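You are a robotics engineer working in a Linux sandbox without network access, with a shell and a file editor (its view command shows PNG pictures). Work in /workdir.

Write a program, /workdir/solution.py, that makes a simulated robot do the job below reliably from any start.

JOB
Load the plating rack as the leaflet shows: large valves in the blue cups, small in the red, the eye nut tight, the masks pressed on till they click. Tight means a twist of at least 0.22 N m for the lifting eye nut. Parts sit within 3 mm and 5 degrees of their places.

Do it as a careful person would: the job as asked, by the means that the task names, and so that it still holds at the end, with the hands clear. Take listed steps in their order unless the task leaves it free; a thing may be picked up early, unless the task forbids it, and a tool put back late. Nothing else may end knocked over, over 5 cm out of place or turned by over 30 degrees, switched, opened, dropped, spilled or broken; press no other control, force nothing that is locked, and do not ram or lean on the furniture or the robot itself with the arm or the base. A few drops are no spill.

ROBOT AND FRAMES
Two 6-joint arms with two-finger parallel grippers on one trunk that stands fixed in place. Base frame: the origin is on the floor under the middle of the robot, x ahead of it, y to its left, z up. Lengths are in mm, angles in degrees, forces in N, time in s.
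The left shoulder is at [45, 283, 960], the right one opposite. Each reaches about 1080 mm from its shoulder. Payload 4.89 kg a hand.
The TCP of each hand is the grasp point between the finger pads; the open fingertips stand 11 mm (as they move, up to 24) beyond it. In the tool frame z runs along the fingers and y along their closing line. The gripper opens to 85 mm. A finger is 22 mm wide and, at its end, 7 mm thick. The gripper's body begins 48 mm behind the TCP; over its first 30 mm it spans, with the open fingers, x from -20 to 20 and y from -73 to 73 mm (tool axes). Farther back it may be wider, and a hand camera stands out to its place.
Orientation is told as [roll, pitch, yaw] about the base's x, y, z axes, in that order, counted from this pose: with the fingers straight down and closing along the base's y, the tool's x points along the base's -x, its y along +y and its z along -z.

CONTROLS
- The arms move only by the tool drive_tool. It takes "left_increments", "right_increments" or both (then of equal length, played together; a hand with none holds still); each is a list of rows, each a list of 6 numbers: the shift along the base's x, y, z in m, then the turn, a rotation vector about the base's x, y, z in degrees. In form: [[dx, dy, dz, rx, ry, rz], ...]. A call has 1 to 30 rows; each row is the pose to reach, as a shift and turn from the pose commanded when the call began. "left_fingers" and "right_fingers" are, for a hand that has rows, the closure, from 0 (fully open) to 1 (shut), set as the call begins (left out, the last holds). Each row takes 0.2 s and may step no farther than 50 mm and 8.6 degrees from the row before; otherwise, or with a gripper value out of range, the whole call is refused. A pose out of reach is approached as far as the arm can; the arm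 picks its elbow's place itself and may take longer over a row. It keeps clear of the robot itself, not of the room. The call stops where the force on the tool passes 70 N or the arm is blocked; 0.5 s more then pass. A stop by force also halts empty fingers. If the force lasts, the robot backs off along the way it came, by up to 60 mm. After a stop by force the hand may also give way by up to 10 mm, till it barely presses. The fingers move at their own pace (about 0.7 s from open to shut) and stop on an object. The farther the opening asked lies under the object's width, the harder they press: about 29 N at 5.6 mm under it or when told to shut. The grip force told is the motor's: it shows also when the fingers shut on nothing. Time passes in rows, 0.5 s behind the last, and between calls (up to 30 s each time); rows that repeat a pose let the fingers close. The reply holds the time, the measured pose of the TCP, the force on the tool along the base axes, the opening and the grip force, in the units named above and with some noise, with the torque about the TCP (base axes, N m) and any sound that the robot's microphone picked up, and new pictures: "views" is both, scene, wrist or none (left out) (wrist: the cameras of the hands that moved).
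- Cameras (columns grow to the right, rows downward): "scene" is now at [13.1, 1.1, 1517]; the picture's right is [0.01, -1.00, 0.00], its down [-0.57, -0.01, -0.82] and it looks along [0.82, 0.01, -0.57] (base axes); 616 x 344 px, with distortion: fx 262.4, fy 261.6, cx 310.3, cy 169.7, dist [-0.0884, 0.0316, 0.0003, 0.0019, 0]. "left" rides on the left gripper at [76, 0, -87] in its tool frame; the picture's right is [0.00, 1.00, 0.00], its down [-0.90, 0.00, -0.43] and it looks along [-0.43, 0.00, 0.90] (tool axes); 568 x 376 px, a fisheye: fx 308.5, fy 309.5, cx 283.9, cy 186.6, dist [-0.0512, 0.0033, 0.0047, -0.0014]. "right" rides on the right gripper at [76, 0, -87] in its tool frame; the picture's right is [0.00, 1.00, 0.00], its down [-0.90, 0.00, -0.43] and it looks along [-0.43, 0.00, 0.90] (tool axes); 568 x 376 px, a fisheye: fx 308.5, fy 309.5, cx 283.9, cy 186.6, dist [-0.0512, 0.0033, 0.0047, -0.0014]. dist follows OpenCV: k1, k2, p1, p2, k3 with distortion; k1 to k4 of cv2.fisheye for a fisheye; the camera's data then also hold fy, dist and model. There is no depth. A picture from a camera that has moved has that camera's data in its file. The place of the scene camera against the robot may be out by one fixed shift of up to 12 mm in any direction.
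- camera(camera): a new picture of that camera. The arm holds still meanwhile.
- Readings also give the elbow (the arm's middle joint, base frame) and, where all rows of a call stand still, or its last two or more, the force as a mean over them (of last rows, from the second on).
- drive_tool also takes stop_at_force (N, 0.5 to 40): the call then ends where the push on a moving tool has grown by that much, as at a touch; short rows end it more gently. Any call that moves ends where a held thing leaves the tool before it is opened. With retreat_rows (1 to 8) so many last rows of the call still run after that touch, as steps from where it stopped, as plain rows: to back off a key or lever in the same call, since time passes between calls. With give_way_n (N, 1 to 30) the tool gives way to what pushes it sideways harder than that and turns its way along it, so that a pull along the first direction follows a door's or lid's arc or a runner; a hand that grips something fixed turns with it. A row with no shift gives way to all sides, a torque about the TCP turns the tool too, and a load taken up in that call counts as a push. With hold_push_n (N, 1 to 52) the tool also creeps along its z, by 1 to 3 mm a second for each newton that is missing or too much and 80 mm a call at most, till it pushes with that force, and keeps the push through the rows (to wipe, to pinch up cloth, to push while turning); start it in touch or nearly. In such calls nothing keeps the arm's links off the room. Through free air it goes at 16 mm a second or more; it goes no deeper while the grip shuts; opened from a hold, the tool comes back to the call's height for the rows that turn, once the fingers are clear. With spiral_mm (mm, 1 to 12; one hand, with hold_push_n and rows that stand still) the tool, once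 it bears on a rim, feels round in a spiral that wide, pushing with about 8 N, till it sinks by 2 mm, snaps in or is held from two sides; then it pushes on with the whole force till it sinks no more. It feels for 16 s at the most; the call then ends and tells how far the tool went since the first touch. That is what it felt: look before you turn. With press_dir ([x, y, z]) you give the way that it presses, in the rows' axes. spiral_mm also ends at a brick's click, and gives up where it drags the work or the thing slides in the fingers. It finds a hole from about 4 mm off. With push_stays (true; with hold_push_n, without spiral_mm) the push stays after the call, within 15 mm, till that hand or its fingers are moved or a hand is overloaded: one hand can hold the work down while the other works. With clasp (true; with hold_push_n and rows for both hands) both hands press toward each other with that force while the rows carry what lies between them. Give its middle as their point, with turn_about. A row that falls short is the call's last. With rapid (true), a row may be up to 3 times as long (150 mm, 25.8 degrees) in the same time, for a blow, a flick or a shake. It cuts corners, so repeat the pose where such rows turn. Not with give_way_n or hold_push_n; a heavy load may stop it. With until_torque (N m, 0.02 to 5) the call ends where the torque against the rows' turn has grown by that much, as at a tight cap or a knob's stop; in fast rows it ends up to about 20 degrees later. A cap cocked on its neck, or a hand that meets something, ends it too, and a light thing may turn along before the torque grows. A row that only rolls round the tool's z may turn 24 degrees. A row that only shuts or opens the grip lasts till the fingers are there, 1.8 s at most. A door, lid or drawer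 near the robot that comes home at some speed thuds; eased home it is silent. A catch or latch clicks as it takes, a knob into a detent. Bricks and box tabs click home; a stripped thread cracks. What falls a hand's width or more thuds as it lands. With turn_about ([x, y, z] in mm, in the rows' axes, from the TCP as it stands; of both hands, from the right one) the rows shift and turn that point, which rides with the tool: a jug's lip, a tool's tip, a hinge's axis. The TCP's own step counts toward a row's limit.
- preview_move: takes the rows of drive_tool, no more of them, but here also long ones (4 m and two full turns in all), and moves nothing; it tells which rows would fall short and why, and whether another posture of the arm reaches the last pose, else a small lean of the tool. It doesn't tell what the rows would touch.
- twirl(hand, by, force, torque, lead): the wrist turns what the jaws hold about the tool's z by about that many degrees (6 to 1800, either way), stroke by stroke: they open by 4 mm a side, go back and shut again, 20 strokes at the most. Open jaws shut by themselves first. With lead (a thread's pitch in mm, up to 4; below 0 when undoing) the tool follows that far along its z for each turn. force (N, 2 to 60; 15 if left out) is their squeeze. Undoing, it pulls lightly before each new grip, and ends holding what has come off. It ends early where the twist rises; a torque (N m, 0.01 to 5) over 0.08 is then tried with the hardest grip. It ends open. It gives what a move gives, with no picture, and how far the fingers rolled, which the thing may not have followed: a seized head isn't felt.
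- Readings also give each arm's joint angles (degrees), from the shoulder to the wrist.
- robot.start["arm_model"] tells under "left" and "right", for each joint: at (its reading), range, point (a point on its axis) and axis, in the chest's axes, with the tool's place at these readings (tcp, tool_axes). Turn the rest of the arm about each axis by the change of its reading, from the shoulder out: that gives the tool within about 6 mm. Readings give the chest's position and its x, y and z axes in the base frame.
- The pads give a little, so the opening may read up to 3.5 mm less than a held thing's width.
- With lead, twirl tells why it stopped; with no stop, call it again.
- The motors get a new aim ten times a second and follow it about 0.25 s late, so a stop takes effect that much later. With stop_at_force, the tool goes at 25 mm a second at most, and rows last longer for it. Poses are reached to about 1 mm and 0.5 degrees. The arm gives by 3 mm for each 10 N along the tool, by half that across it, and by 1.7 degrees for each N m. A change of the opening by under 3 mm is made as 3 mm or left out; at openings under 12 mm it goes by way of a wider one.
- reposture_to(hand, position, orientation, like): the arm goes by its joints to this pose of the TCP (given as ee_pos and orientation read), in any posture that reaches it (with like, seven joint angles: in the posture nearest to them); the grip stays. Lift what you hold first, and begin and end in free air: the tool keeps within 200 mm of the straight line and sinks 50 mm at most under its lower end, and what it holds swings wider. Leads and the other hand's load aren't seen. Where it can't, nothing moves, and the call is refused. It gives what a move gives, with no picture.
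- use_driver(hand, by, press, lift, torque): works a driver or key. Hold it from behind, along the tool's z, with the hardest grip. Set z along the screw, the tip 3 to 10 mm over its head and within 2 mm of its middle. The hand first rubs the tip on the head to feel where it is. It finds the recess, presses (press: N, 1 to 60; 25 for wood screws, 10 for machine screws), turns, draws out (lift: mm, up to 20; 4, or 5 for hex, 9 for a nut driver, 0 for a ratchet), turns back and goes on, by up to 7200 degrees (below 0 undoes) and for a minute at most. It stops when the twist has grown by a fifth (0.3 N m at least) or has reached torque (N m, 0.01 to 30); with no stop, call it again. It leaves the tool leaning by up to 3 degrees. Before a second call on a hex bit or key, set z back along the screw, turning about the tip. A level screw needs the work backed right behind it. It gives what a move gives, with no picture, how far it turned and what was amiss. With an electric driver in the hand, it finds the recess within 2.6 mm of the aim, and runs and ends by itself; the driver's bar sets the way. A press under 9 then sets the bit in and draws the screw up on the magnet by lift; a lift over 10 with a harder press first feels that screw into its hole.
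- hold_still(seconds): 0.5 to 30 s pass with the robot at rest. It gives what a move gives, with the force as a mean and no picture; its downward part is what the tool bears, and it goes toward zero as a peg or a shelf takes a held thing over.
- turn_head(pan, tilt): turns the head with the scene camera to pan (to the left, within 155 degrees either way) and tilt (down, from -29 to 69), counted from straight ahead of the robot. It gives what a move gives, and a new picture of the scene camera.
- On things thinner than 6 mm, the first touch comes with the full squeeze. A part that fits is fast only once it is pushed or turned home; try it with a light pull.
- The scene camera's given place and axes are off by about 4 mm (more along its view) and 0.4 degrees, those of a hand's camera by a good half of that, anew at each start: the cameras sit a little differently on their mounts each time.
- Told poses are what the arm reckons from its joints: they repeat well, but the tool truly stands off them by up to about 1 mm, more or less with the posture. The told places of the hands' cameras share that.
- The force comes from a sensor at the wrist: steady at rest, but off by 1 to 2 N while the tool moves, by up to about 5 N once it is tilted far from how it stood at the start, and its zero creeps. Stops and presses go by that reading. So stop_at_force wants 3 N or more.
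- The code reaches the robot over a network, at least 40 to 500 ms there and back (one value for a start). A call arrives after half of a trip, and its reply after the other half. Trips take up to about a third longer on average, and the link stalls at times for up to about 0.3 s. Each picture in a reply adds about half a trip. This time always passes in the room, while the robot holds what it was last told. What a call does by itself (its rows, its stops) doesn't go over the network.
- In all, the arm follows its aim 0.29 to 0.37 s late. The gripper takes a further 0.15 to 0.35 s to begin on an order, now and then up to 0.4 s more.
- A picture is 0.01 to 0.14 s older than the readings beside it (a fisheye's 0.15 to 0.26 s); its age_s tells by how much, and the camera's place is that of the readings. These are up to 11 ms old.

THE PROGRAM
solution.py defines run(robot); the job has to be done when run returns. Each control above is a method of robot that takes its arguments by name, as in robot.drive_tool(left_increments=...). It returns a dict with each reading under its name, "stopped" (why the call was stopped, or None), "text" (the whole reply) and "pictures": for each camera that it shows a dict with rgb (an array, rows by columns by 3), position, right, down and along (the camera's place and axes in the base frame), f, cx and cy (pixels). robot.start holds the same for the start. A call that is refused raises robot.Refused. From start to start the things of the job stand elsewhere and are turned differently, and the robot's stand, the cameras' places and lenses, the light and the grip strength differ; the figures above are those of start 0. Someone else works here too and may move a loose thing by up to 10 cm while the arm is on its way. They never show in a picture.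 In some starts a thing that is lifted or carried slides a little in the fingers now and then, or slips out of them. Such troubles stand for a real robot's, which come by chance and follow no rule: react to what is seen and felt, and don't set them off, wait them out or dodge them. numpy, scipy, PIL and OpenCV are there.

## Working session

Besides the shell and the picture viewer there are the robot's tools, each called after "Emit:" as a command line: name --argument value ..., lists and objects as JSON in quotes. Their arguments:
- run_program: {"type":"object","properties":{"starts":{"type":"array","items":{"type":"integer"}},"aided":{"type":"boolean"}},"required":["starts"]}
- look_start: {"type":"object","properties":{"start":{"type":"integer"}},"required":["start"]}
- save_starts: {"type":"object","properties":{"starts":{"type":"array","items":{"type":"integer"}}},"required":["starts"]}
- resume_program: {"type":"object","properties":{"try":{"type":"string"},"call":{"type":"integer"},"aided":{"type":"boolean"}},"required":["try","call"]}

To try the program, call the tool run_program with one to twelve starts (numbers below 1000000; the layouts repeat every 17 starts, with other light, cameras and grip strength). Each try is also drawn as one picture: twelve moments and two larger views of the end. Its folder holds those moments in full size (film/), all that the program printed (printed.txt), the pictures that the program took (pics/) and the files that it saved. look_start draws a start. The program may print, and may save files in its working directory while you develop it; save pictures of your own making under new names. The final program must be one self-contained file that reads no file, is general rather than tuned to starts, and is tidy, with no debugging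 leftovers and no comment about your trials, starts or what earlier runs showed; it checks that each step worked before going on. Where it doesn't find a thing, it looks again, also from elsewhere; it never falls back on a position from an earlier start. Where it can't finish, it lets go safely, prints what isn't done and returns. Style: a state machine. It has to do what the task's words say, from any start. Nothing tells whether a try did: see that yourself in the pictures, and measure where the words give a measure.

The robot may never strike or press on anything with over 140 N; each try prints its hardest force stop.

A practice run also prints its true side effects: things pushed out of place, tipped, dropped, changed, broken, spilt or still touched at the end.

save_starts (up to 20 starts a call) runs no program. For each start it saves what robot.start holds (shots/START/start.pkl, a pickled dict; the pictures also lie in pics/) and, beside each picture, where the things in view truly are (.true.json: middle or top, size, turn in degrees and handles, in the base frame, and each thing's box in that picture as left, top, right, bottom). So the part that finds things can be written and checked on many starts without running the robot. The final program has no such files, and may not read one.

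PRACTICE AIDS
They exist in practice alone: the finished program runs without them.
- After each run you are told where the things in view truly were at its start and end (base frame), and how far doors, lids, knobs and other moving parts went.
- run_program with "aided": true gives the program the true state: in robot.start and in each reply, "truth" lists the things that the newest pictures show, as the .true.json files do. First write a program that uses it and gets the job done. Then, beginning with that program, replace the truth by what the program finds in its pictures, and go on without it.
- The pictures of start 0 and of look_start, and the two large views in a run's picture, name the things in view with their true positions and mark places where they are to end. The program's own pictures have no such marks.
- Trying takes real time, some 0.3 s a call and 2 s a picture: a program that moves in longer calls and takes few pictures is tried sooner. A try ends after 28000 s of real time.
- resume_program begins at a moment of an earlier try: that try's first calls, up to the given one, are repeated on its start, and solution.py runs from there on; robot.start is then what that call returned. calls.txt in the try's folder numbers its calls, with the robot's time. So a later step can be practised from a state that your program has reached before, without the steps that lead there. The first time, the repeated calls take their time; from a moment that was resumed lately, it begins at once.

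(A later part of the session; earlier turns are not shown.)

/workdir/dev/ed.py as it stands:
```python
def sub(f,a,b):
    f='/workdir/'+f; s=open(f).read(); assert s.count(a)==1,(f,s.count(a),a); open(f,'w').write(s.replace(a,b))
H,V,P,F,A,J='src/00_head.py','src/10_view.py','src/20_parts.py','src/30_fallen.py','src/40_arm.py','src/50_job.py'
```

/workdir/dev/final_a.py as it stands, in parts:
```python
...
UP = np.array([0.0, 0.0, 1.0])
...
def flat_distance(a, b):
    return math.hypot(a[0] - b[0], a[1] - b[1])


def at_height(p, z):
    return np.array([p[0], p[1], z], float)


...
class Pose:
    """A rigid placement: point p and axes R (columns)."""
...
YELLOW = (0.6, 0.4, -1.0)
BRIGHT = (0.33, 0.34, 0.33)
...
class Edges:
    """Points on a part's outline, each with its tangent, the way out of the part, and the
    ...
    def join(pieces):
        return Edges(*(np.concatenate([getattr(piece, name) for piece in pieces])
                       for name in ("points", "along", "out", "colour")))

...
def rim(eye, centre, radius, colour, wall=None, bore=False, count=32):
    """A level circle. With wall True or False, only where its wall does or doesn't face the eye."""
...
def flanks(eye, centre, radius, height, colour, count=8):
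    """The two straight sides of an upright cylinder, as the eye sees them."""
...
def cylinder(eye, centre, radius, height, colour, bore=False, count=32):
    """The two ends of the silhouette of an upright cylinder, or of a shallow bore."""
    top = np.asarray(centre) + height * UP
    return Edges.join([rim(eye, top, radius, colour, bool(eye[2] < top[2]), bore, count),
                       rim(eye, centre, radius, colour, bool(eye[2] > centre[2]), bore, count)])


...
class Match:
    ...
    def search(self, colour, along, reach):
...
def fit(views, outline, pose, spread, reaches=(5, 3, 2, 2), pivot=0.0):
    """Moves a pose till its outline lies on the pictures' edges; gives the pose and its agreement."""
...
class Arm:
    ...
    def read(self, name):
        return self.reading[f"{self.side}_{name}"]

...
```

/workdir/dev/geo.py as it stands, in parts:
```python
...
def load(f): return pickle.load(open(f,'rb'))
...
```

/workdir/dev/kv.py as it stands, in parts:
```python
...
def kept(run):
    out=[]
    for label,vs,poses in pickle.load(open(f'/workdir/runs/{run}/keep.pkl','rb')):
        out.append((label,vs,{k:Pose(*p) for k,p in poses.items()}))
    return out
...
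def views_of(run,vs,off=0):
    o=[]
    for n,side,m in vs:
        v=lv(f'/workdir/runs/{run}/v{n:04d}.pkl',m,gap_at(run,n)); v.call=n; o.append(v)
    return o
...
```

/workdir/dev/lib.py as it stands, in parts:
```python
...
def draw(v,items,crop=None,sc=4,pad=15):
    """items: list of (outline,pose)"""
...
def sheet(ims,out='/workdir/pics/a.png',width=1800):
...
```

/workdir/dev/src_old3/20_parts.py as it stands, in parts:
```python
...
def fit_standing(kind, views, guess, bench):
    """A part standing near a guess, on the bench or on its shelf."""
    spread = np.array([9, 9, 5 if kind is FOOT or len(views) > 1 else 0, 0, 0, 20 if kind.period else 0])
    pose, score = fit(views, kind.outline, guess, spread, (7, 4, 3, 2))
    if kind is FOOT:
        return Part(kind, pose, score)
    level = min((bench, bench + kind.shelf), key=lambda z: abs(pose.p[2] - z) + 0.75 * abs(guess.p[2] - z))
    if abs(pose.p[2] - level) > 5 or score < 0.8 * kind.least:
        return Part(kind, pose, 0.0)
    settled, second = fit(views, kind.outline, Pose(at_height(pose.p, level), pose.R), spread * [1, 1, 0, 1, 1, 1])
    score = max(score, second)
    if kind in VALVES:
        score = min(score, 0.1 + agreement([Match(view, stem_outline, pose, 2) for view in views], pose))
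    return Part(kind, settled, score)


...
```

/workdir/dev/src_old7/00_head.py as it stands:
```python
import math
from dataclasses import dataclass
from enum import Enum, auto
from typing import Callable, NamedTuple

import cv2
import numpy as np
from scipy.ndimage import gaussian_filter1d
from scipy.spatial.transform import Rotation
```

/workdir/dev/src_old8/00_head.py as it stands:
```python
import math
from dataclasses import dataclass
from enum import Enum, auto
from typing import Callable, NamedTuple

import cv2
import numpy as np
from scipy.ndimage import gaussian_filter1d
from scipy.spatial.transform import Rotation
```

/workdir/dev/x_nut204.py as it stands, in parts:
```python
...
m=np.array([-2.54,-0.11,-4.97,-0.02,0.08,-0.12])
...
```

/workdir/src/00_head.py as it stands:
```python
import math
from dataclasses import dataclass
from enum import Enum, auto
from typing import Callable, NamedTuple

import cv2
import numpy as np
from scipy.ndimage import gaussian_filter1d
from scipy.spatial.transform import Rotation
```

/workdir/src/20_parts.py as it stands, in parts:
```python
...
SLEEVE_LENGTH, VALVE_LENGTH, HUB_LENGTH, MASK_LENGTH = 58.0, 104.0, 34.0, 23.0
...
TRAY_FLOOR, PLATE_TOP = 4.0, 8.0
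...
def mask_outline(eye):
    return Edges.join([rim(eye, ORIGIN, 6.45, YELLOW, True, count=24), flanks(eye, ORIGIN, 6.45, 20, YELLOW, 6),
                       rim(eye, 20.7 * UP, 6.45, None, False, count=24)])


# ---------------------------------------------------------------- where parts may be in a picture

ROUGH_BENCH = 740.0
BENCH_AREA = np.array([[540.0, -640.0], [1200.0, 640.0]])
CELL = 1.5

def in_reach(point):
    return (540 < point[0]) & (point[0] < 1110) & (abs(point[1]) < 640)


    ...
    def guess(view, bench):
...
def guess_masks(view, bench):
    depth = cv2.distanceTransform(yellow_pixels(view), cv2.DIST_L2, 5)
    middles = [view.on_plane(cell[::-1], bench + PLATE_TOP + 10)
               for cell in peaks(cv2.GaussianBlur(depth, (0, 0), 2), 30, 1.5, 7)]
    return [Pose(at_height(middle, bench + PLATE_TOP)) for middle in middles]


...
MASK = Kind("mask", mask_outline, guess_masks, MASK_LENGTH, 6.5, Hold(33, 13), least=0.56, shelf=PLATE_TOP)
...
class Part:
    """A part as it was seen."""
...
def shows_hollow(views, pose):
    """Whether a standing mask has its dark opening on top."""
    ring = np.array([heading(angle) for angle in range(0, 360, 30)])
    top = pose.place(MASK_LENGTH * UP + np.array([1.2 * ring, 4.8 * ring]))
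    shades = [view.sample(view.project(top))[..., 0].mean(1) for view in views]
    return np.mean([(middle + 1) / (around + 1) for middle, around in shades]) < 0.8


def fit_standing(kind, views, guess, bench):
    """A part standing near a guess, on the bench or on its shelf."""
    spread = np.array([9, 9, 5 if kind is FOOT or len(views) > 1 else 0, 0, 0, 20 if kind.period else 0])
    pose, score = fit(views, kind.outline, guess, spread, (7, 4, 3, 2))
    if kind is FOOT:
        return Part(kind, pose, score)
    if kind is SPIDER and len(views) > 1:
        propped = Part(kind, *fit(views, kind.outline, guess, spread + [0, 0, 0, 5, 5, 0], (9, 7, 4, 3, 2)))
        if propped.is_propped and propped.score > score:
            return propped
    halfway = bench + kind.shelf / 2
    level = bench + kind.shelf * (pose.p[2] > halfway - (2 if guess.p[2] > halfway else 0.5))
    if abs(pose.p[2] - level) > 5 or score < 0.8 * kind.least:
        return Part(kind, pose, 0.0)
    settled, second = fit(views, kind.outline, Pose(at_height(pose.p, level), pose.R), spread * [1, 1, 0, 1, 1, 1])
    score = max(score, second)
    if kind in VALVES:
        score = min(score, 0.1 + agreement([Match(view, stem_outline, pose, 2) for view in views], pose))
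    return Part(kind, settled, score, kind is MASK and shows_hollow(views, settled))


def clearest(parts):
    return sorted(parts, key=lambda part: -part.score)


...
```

View /workdir/pics/a.png

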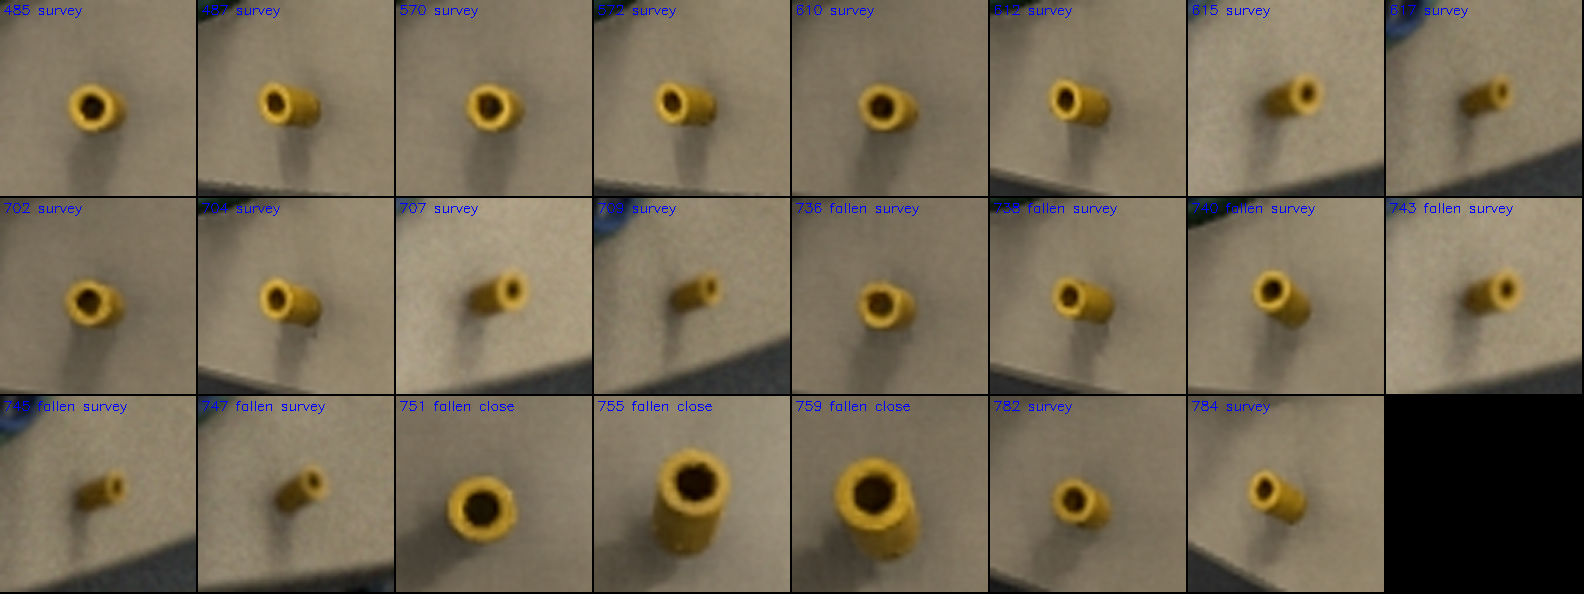

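```bash
cd /workdir && cat > dev/x_218.py <<'E'
import sys; sys.argv=sys.argv[:1]
exec(open('/workdir/dev/kv.py').read())
run='029_start218'
import pickle
st=pickle.load(open(f'/workdir/runs/{run}/state_0773.pkl','rb')); B={'right':st[2][0][2],'left':st[2][1][2]}; print(B)
P0=np.array([585.,-66,750])
for label,vs,P in kept(run):
    if vs[0][0] in (485,570,610,615,702,751,782):
        V=views_of(run,vs); b=B[vs[0][1]]
        for v in V:
            for g in guess_masks(v,b):
                if flat_distance(g.p,P0)<25:
                    pose,score=fit(V,mask_outline,g,np.array([9,9,5,0,0,0]),(7,4,3,2))
                    p=fit_standing(MASK,V,g,b)
                    print(v.call,g.p,'raw',pose.p-[0,0,b],round(score,2),'->',p.pose.p-[0,0,b],round(p.score,2),p.is_inverted,'hollow',shows_hollow(V,Pose(at_height(pose.p,b))))
E
python dev/x_218.py
```

```text
{'right': np.float64(740.7), 'left': np.float64(740.9)}
485 [579.78 -71.23 748.7 ] raw [581.22 -65.45  -6.92] 0.64 -> [581.22 -65.45  -6.92] 0.0 False hollow True
487 [580.38 -69.51 748.7 ] raw [581.23 -65.44  -6.95] 0.63 -> [581.23 -65.44  -6.95] 0.0 False hollow True
570 [579.97 -68.7  748.7 ] raw [581.37 -65.47  -7.14] 0.61 -> [581.37 -65.47  -7.14] 0.0 False hollow True
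572 [580.23 -72.32 748.7 ] raw [581.35 -65.5   -7.08] 0.61 -> [581.35 -65.5   -7.08] 0.0 False hollow True
610 [579.21 -71.7  748.7 ] raw [581.26 -65.17  -6.08] 0.65 -> [581.26 -65.17  -6.08] 0.0 False hollow True
612 [580.39 -72.73 748.7 ] raw [581.27 -65.16  -6.12] 0.66 -> [581.27 -65.16  -6.12] 0.0 False hollow True
615 [582.2  -63.93 748.9 ] raw [583.9  -80.62 -13.42] 0.48 -> [583.9  -80.62 -13.42] 0.0 False hollow False
617 [582.63 -62.52 748.9 ] raw [583.9  -80.62 -13.43] 0.48 -> [583.9  -80.62 -13.43] 0.0 False hollow False
702 [579.61 -71.49 748.7 ] raw [581.3  -65.63  -6.45] 0.65 -> [581.3  -65.63  -6.45] 0.0 False hollow True
704 [580.35 -70.83 748.7 ] raw [581.3  -65.64  -6.43] 0.65 -> [581.3  -65.64  -6.43] 0.0 False hollow True
751 [580.3  -67.82 748.7 ] raw [580.44 -68.32   2.65] 0.77 -> [580.44 -68.32   2.65] 0.0 False hollow True
755 [573.41 -71.04 748.7 ] raw [578.97 -69.27  -1.31] 0.31 -> [578.97 -69.27  -1.31] 0.0 False hollow True
759 [577.89 -72.82 748.7 ] raw [580.51 -68.16  -5.33] 0.45 -> [580.51 -68.16  -5.33] 0.0 False hollow True
759 [578.45 -64.58 748.7 ] raw [580.44 -68.32   2.64] 0.77 -> [580.44 -68.32   2.64] 0.0 False hollow True
782 [579.99 -72.13 748.7 ] raw [581.41 -64.45  -7.72] 0.68 -> [581.41 -64.45  -7.72] 0.0 False hollow False
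784 [580.34 -74.63 748.7 ] raw [581.41 -64.46  -7.7 ] 0.68 -> [581.41 -64.46  -7.7 ] 0.0 False hollow False
```

```bash
cd /workdir && python - <<'E'
exec(open('/workdir/dev/ed.py').read())
sub(P,'''                       rim(eye, 20.7 * UP, 6.45, None, False, count=24)])
''','''                       rim(eye, 20.7 * UP, 6.45, None, False, count=24)])


def inverted_mask_outline(eye):
    opening = rim(eye, MASK_LENGTH * UP, 3.6, BRIGHT, bore=True, count=16)
    return Edges.join([opening, cylinder(eye, 2.5 * UP, 6.45, MASK_LENGTH - 2.5, YELLOW, count=24),
                       flanks(eye, 4 * UP, 6.45, MASK_LENGTH - 4, YELLOW, 6)])
''')
sub(P,'''def fit_standing(kind, views, guess, bench):
    """A part standing near a guess, on the bench or on its shelf."""
''','''def fit_inverted_mask(views, guess, bench):
    """A mask standing on its closed end near a guess, or None."""
    starts = [Pose(at_height(guess.p, bench + shelf)) for shelf in (0, PLATE_TOP)]
    fits = [fit(views, inverted_mask_outline, start, [9, 9, 0, 0, 0, 0], (7, 4, 2)) for start in starts]
    part = clearest(Part(MASK, pose, score, is_inverted=True) for pose, score in fits)[0]
    return part if part.is_seen and shows_hollow(views, part.pose) else None


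def fit_standing(kind, views, guess, bench):
    """A part standing near a guess, on the bench or on its shelf."""
    inverted = kind is MASK and fit_inverted_mask(views, guess, bench)
    if inverted:
        return inverted
''')
sub(P,"    return Part(kind, settled, score, kind is MASK and shows_hollow(views, settled))","    return Part(kind, settled, score)")
E
cat > dev/x_218.py <<'E'
import sys; sys.argv=sys.argv[:1]
exec(open('/workdir/dev/kv.py').read())
import glob,multiprocessing as mp
def bench(run):
    st=pickle.load(open(sorted(glob.glob(f'/workdir/runs/{run}/state_*.pkl'))[-1],'rb')); return {'right':st[2][0][2],'left':st[2][1][2]}
def one(run):
    B=bench(run); out=[]; n=0
    for label,vs,P in kept(run):
        if label in('survey','close mask') :
            V=views_of(run,vs); b=B[vs[0][1]]
            gs=[g for v in V for g in guess_masks(v,b) if in_reach(g.p)] if label=='survey' else [P['part']]
            for g in gs:
                n+=1; p=fit_inverted_mask(V,g,b)
                if p: out.append(f'{run[-3:]}:{vs[0][0]} {(p.pose.p-[0,0,b]).round(1)} {p.score:.2f}')
    return n,sorted(set(out))
if __name__=='__main__':
    runs=[d.split('/')[-1] for d in sorted(glob.glob('/workdir/runs/02[69]_*'))]
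    with mp.Pool(2) as p:
        R=p.map(one,runs); print(sum(r[0] for r in R))
        for r in R:
            if r[1]: print(' | '.join(r[1]))
    run='029_start218'
    for label,vs,P in kept(run):
        if vs[0][0]==751:
            V=views_of(run,vs); p=fit_inverted_mask(V,Pose([580,-68,740]),740.7); print(p.pose.p,p.score)
            sheet([draw(v,[(inverted_mask_outline,p.pose)],None,6) for v in V])
E
time python dev/x_218.py
```

```text
2057
218:485 [580.7 -67.8   0. ] 0.78 | 218:570 [580.9 -67.9   0. ] 0.78 | 218:570 [580.9 -67.9   0. ] 0.79 | 218:610 [580.8 -67.4   0. ] 0.76 | 218:615 [582.8 -68.3   0. ] 0.62 | 218:702 [580.8 -68.    0. ] 0.80 | 218:707 [582.8 -67.1   0. ] 0.60 | 218:782 [581.  -67.9   0. ] 0.79 | 218:796 [581.  -67.7   0. ] 0.78 | 218:801 [583.  -68.1   0. ] 0.62 | 218:870 [582.6 -67.5   0. ] 0.61 | 218:885 [581.  -67.8   0. ] 0.81 | 218:890 [583.  -68.2   0. ] 0.57 | 218:953 [582.7 -68.3   0. ] 0.61 | 218:974 [580.8 -67.6   0. ] 0.82 | 218:979 [583.  -68.3   0. ] 0.64
[580.44 -68.38 740.7 ] 0.7726240067795886
real	0m17.772s
user	0m32.155s
sys	0m0.576s
```

View /workdir/pics/a.png

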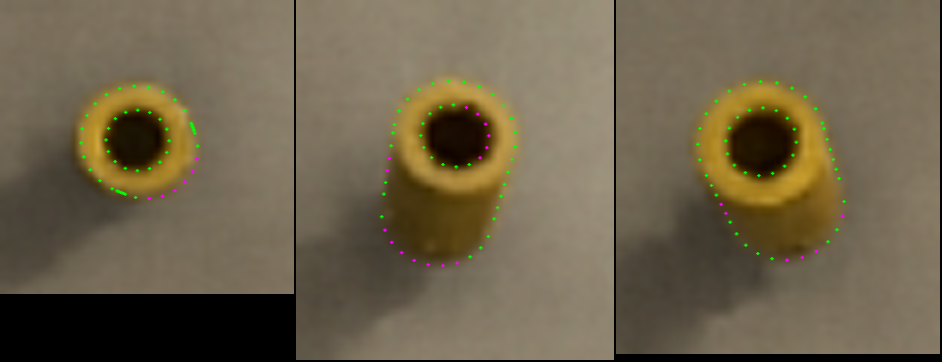

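```bash
cd /workdir && python - <<'E'
exec(open('/workdir/dev/ed.py').read())
sub(P,"cylinder(eye, 2.5 * UP, 6.45, MASK_LENGTH - 2.5, YELLOW, count=24)","cylinder(eye, 4 * UP, 6.45, MASK_LENGTH - 4, YELLOW, count=24)")
E
grep -n "STATE" runs/029_start218/log.txt | awk '$0~/ 1[78] /' | head -14 | cut -c1-60; python - <<'E'
import glob,re
K=['sleeve']+['valve']*8+['spider','nut']+['mask']*8
for f in sorted(glob.glob('/workdir/runs/01[456]_*/log.txt')+glob.glob('/workdir/runs/02[469]_*/log.txt')):
    n=None;out=[]
    for l in open(f):
        if m:=re.search(r'STATE (\w+) (\d+)',l): st,n=m[1],int(m[2])
        if 'left the tool' in l:
            p=re.search(r'\[([^]]*)\]',l)[1]; x,y,z=map(float,p.split(','))
            out.append(f'{K[n]}/{st[:2]} r{((x-690)**2+y*y)**.5:.0f}')
    if out: print(f.split('/')[-2][-8:],*out,sep=' | ')
E
```

```text
808:   [597] STATE PICK 17 wall 1304
842:   [645] STATE STAND_UP 17 wall 1382
862:   [660] STATE PICK 17 wall 1410
874:   [670] STATE PLACE 17 wall 1420
891:   [682] STATE PRESS 17 wall 1447
899:   [687] STATE CHECK 17 wall 1456
903:   [689] STATE PICK 18 wall 1458
957:   [773] STATE RECOVER 18 wall 1591
964:   [784] STATE PICK 18 wall 1610
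1015:   [861] STATE RECOVER 18 wall 1742
1022:   [872] STATE PICK 18 wall 1759
1067:   [944] STATE RECOVER 18 wall 1882
1076:   [955] STATE PICK 18 wall 1901
1133:   [1039] STATE FINISH 18 wall 2064
4_start6 | mask/PL r310
_start11 | mask/PL r97
_start13 | nut/PL r389
_start15 | mask/PL r299
_start16 | valve/PL r257
start102 | valve/PL r373
start103 | valve/PL r329 | valve/PL r279 | valve/PL r250 | nut/PL r280
start105 | valve/PL r251
start108 | valve/PL r370 | nut/PL r144
start124 | sleeve/PL r151
start126 | valve/PL r299
start128 | valve/PL r364 | nut/PL r280
start133 | mask/PL r281 | mask/ST r281
start134 | mask/PL r236
start135 | valve/RE r57
start214 | valve/PL r241 | spider/PL r359
start215 | valve/PL r286 | valve/PL r271 | spider/PL r367
start216 | valve/PL r96 | valve/PL r253
start218 | mask/PL r76 | mask/PL r141
start222 | valve/PL r257
```

```bash
cd /workdir; python dev/build.py dev calls=1100 wall=2500 resume=runs/029_start218/state_0689.pkl
```

```text
1955 lines
```

Emit:
resume_program --try "029_start218" --call 689 --aided false

```text
start 218: the program ran to its end; ended at 1579 s after 195 calls; force stops 0; side effects: none; picture: runs/030_start218/film.png
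truly, at the start (base frame, mm): plating rack foot middle [862.0, -1.0, 798.0], turned -89.0 degrees; unplated intake valve middle [814.0, 334.0, 796.0], turned -104.0 degrees; unplated exhaust valve middle [788.0, 229.0, 796.0], turned -104.0 degrees; unplated intake valve middle [859.0, 267.0, 796.0], turned -104.0 degrees; unplated exhaust valve middle [801.0, 281.0, 796.0], turned -104.0 degrees; unplated intake valve middle [775.0, 177.0, 796.0], turned -104.0 degrees; unplated exhaust valve middle [872.0, 319.0, 796.0], turned -104.0 degrees; unplated intake valve middle [846.0, 215.0, 796.0], turned -104.0 degrees; unplated exhaust valve middle [833.0, 162.0, 796.0], turned -104.0 degrees; spacer sleeve middle [985.0, -304.0, 769.0], turned -88.0 degrees; stem spider middle [977.0, -187.0, 757.0], turned -84.0 degrees; tip mask middle [837.0, -145.0, 759.0], turned -82.0 degrees; tip mask middle [843.0, -187.0, 759.0], turned -82.0 degrees; tip mask middle [846.0, -234.0, 759.0], turned -90.0 degrees; tip mask middle [835.0, -275.0, 759.0], turned -90.0 degrees; tip mask middle [866.0, -152.0, 759.0], turned -91.0 degrees
truly, at the end (base frame, mm): plating rack foot middle [692.0, 2.0, 798.0], turned -94.0 degrees; unplated intake valve middle [710.0, -55.0, 804.0], turned -119.0 degrees; unplated exhaust valve middle [639.0, 30.0, 804.0], turned -107.0 degrees; unplated intake valve middle [674.0, 59.0, 804.0], turned -114.0 degrees; unplated exhaust valve middle [665.0, -51.0, 804.0], turned -114.0 degrees; unplated intake valve middle [749.0, 20.0, 804.0], turned -105.0 degrees; unplated exhaust valve middle [745.0, -26.0, 804.0], turned -121.0 degrees; unplated intake valve middle [635.0, -16.0, 804.0], turned -105.0 degrees; unplated exhaust valve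 middle [720.0, 55.0, 804.0], turned -105.0 degrees; spacer sleeve middle [692.0, 2.0, 781.0], turned -76.0 degrees; stem spider middle [692.0, 2.0, 827.0], turned -95.0 degrees; tip mask middle [720.0, 55.0, 851.0], turned -39.0 degrees; tip mask middle [674.0, 59.0, 851.0], turned -172.0 degrees; tip mask middle [710.0, -55.0, 851.0], turned 144.0 degrees; tip mask middle [639.0, 30.0, 851.0], turned 168.0 degrees; tip mask middle [749.0, 20.0, 851.0], turned -92.0 degrees
STAND_UP: the part has slipped out of the fingers
A mask has clicked home.
The rack is loaded.
calls 884 wall 401
```

```bash
cd /workdir && python dev/build.py final && awk 'length>120' solution.py; python dev/names.py | grep -v "unused local"; grep -n "dbg\|keep(\|snapshot" solution.py; wc -l solution.py; ls runs | tail -20
```

```text
1833 lines
unused {'run', 'STEM_TOP'}
unused methods set()
1833 solution.py
027_start206
027_start207
027_start208
027_start209
027_start210
027_start211
028_start127
029_start204
029_start212
029_start213
029_start214
029_start215
029_start216
029_start217
029_start218
029_start219
029_start220
029_start221
029_start222
030_start218
Run 024: 103,105,108,113,115 loaded; 102 failed (standing nut not taken)
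Run 025 (aided 0,1 short, after Pinch refactor + level fix)
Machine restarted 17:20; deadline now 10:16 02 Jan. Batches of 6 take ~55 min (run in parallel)
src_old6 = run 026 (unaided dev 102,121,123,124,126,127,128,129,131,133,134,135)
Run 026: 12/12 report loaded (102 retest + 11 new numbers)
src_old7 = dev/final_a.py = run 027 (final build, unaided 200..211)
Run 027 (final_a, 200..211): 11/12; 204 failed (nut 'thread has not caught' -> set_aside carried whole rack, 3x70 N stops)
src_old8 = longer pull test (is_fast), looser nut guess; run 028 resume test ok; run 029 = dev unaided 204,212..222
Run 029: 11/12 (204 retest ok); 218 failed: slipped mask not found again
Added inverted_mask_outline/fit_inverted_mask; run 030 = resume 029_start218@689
```

```bash
cd /workdir && ls runs/030_start218; tail -60 runs/030_start218/printed.txt
```

```text
calls.txt
film
film.png
keep.pkl
log.txt
pics
printed.txt
solution.py
state_0689.pkl
state_0721.pkl
state_0734.pkl
state_0745.pkl
state_0755.pkl
state_0768.pkl
state_0841.pkl
state_0856.pkl
state_0866.pkl
state_0875.pkl
state_0880.pkl
state_0882.pkl
v0692.pkl
v0694.pkl
v0697.pkl
v0699.pkl
v0702.pkl
v0704.pkl
v0707.pkl
v0709.pkl
v0726.pkl
v0728.pkl
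v0730.pkl
v0732.pkl
v0734.pkl
v0737.pkl
v0741.pkl
v0745.pkl
v0760.pkl
v0762.pkl
v0764.pkl
v0766.pkl
v0768.pkl
v0771.pkl
v0773.pkl
v0776.pkl
v0778.pkl
v0781.pkl
v0783.pkl
v0786.pkl
v0788.pkl
v0791.pkl
v0793.pkl
v0796.pkl
v0798.pkl
v0802.pkl
v0804.pkl
v0807.pkl
v0809.pkl
v0812.pkl
v0814.pkl
v0816.pkl
v0819.pkl
v0821.pkl
v0823.pkl
v0826.pkl
v0828.pkl
v0830.pkl
v0833.pkl
v0837.pkl
v0841.pkl
v0860.pkl
v0862.pkl
v0869.pkl
v0871.pkl
v0882.pkl
STAND_UP: the part has slipped out of the fingers
A mask has clicked home.
The rack is loaded.
calls 884 wall 401
```

```bash
cd /workdir; cp solution.py dev/final_b.py; cat runs/030_start218/log.txt | cut -c1-200 | tail -60
```

```text
   [841] STATE STAND_UP 18 wall 296
   [841] pinch (56, (17.5, 13), 0, 71, 35, 0) (58, (17.5, 13), 0, -109, 45, 0) (60, (17.5, 13), 0, -109, 50, 0)
842 r t1501.9 n6  [672.1, -285.8, 941.5] [0.1, -0.2, 15.0] F [0.3, 0.1, -0.4] Tz 0.01 g 85.2 0.1 
843 r t1505.4 n10 fingers=0.73 [654.6, -270.8, 940.1] [-0.2, -34.9, 71.0] F [-0.4, -1.6, -0.2] Tz 0.04 g 22.8 0.0 
844 r t1509.5 n17 stop_at=7 [654.7, -271.6, 856.5] [-0.2, -34.9, 71.0] F [-0.9, -1.4, 0.4] Tz 0.01 g 22.8 0.2 
845 r t1513.6 n17 stop_at=7 [654.9, -270.4, 783.5] [-0.2, -34.9, 71.0] F [-0.5, -0.8, 0.8] Tz 0.03 g 22.8 0.0 
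846 r t1516.1 n9 stop_at=5 [654.9, -270.9, 767.8] [-0.2, -34.9, 71.0] F [-0.1, -1.5, 0.8] Tz 0.09 g 22.8 0.0 
   [846] pinch over [-0.29  0.1   0.16] [-0.1 -1.5  0.8]
847 r t1517.3 n1 fingers=1.0 [655.0, -270.8, 767.9] [0.4, -34.8, 70.6] F [-0.7, -1.6, 0.3] Tz 0.04 g 12.9 39.4 
848 r t1519.4 n7  [655.0, -271.1, 797.4] [0.4, -34.8, 70.6] F [-0.6, -0.7, 0.7] Tz -0.01 g 12.9 39.8 
   [848] aside <[ 675.  -280.   740.7] y-179.7 l0.0> <[ 696.23 -279.64  764.34] y179.9 l122.8> 110
849 r t1521.0 n4  [655.2, -270.9, 817.6] [0.4, -34.8, 70.6] F [-0.3, -1.2, -0.1] Tz 0.02 g 12.9 39.7 
850 r t1522.2 n3  [655.0, -271.1, 850.4] [0.4, -34.8, 70.6] F [-0.1, -1.2, 0.0] Tz 0.03 g 12.9 39.9 
851 r t1526.1 n16  [696.3, -279.5, 850.5] [0.1, 56.8, 0.4] F [2.0, -0.3, 0.5] Tz 0.02 g 12.9 40.2 
852 r t1527.4 n3  [696.3, -279.6, 809.7] [0.1, 57.2, 0.0] F [2.4, 0.1, 0.7] Tz 0.07 g 12.9 40.4 
853 r t1529.9 n9 stop_at=5 [696.5, -279.6, 774.8] [0.1, 57.2, 0.0] F [2.2, -0.3, 0.8] Tz 0.02 g 12.9 39.6 
854 r t1531.9 n8 stop_at=5 [696.7, -279.5, 764.4] [0.1, 57.2, 0.0] F [2.1, -0.6, 1.5] Tz 0.02 g 12.9 39.5 stopped in row 7 (right hand): the force on the tool changed by as muc
   [854] set down over [0.47 0.14 0.06] [ 2.1 -0.6  1.5]
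855 r t1533.2 n1 fingers=0.66 [696.7, -279.5, 764.3] [0.1, 57.2, 0.0] F [1.9, -0.1, 0.9] Tz 0.07 g 28.8 0.0 
856 r t1534.7 n4  [696.3, -279.4, 795.1] [0.1, 57.2, 0.0] F [1.8, -0.2, 0.4] Tz 0.0 g 28.8 0.1 
   [856] STATE PICK 18 wall 335
   [856] attitude (0, (33, 13), 0, -47, 0)
857 r t1537.0 n8  [695.6, -279.3, 941.3] [0.1, 57.1, 0.0] F [2.0, -0.3, 0.9] Tz -0.01 g 28.8 0.1 
858 r t1539.9 n11 fingers=0.0 [617.2, -325.1, 940.6] [0.2, -0.1, -47.3] F [0.6, 0.1, 0.4] Tz 0.02 g 85.2 0.0 
859 r t1541.8 n6  [616.1, -324.0, 831.5] [-0.2, 0.2, -47.2] F [-0.2, -0.2, 0.2] Tz 0.06 g 85.2 0.1 
861 r t1543.7 n5  [674.4, -279.6, 811.6] [-0.2, 0.3, -47.2] F [-0.2, -0.1, 0.2] Tz 0.02 g 85.2 0.1 
   [862] close mask <[ 673.77 -279.95  740.7 ] y-179.7 l0.0> 0.78 None
   [862] attitude (0, (33, 13), 0, -47, 0)
863 r t1545.4 n4 fingers=0.66 [673.5, -279.2, 793.6] [0.2, -0.1, -47.2] F [0.1, -0.4, 0.0] Tz 0.02 g 28.8 0.2 
864 r t1547.2 n5 stop_at=7 [673.9, -280.3, 774.0] [-0.5, -0.1, -47.2] F [0.5, 0.0, 0.2] Tz 0.04 g 28.8 0.0 
865 r t1548.7 n1 fingers=1.0 [673.9, -280.4, 773.8] [-0.6, -0.1, -47.2] F [0.3, 0.1, 0.2] Tz 0.04 g 12.9 39.8 
866 r t1550.4 n5  [673.9, -280.4, 790.0] [-0.6, -0.1, -47.3] F [0.4, 0.1, -0.2] Tz 0.0 g 12.9 40.2 
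   [866] STATE PLACE 18 wall 351
867 r t1552.9 n9  [674.0, -280.3, 949.1] [-0.6, -0.1, -47.3] F [0.5, -0.1, 0.0] Tz 0.02 g 12.9 39.9 
868 r t1556.5 n14  [744.5, -25.9, 948.0] [-0.3, 0.1, -27.0] F [-0.1, 0.0, -0.5] Tz 0.02 g 12.9 39.9 
   [869] foot <[691.08   2.59 740.29] y17.8 l0.0> 0.63
   [869] held mask <[743.89 -26.31 914.78] y-159.5 l0.3> shift [-0.05 -0.5  -0.13] 0.49 None
870 r t1558.8 n7  [746.1, -23.8, 897.6] [-0.4, 0.1, -27.0] F [0.0, -0.3, 0.5] Tz 0.03 g 12.9 40.5 
   [871] foot <[690.87   2.32 740.31] y17.8 l0.0> 0.53
   [871] held mask <[744.84 -24.28 864.21] y-159.5 l0.2> shift [-0.62 -0.02 -0.17] 0.55 None
872 r t1560.0 n2  [746.0, -25.1, 892.5] [-0.3, 0.1, -27.0] F [0.0, 0.5, 0.4] Tz 0.02 g 12.9 39.4 
873 r t1562.9 n11 stop_at=12 [745.5, -24.3, 874.9] [-0.8, -0.2, -27.5] F [-0.1, -0.2, 2.6] Tz 0.04 g 12.9 39.8 
   [873] short 1.2 off [-0.08  0.22  1.2 ] [-0.1 -0.2  2.6] [-0.04, 0.01, 0.04]
874 r t1564.2 n1 fingers=0.66 [745.5, -24.2, 873.9] [-0.8, -0.2, -27.5] F [0.1, -0.1, -0.1] Tz 0.05 g 28.8 0.0 
875 r t1565.5 n3  [744.7, -24.4, 895.6] [-0.8, -0.2, -27.5] F [0.1, 0.3, -0.4] Tz 0.02 g 28.8 0.0 
   [875] STATE PRESS 18 wall 378
876 r t1567.0 n1 fingers=1.0 [744.7, -24.4, 895.6] [-0.8, -0.2, -27.5] F [0.7, 0.3, -0.1] Tz 0.02 g 0.0 31.6 
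877 r t1568.1 n2  [744.9, -24.3, 895.9] [0.0, 0.2, -27.5] F [-0.1, 0.1, -0.1] Tz 0.01 g 0.0 32.2 
878 r t1569.6 n5 stop_at=5 [744.7, -24.7, 888.4] [0.0, 0.2, -27.5] F [0.4, 0.3, 1.3] Tz 0.02 g 0.0 30.4 stopped in row 5 (right hand): the force on the tool changed by as muc
   [878] mask top [0.46 0.39 1.69] [0.4 0.3 1.3]
879 r t1571.5 n6 hold_pu=22 press_d=[0, 0, -1] [745.4, -24.2, 886.5] [0.4, -0.2, -27.5] F [-1.8, -0.9, 22.4] Tz 0.03 g 0.0 29.3  heard: snap
   [879] mask top [ 1.16  0.89 -0.21] [-1.8 -0.9 22.4] True
880 r t1573.0 n4  [744.5, -24.5, 901.9] [0.0, 0.2, -27.5] F [0.3, -0.1, -0.4] Tz 0.01 g 0.0 31.7 
   [880] STATE CHECK 18 wall 395
881 r t1574.7 n2 fingers=0.0 [744.2, -24.3, 916.3] [0.1, 0.2, -27.5] F [-0.3, 0.4, -0.5] Tz 0.01 g 84.9 0.1 
   [882] foot <[691.05   2.23 740.37] y17.8 l0.0> 0.6
   [882] seated mask <[744.49 -25.79 840.37] y17.8 l0.0> off [ 0.06 -0.6   0.  ] 0.81 None
   [882] STATE FINISH 19 wall 397
883 r t1576.2 n3  [744.2, -24.5, 940.8] [0.1, 0.2, -27.5] F [0.1, 0.2, 0.1] Tz 0.02 g 84.9 0.0 
884 r t1579.3 n12 fingers=0.0 [560.1, -399.9, 1040.0] [-0.2, -0.1, 0.0] F [0.2, 0.2, 0.4] Tz 0.0 g 84.9 0.0 
```

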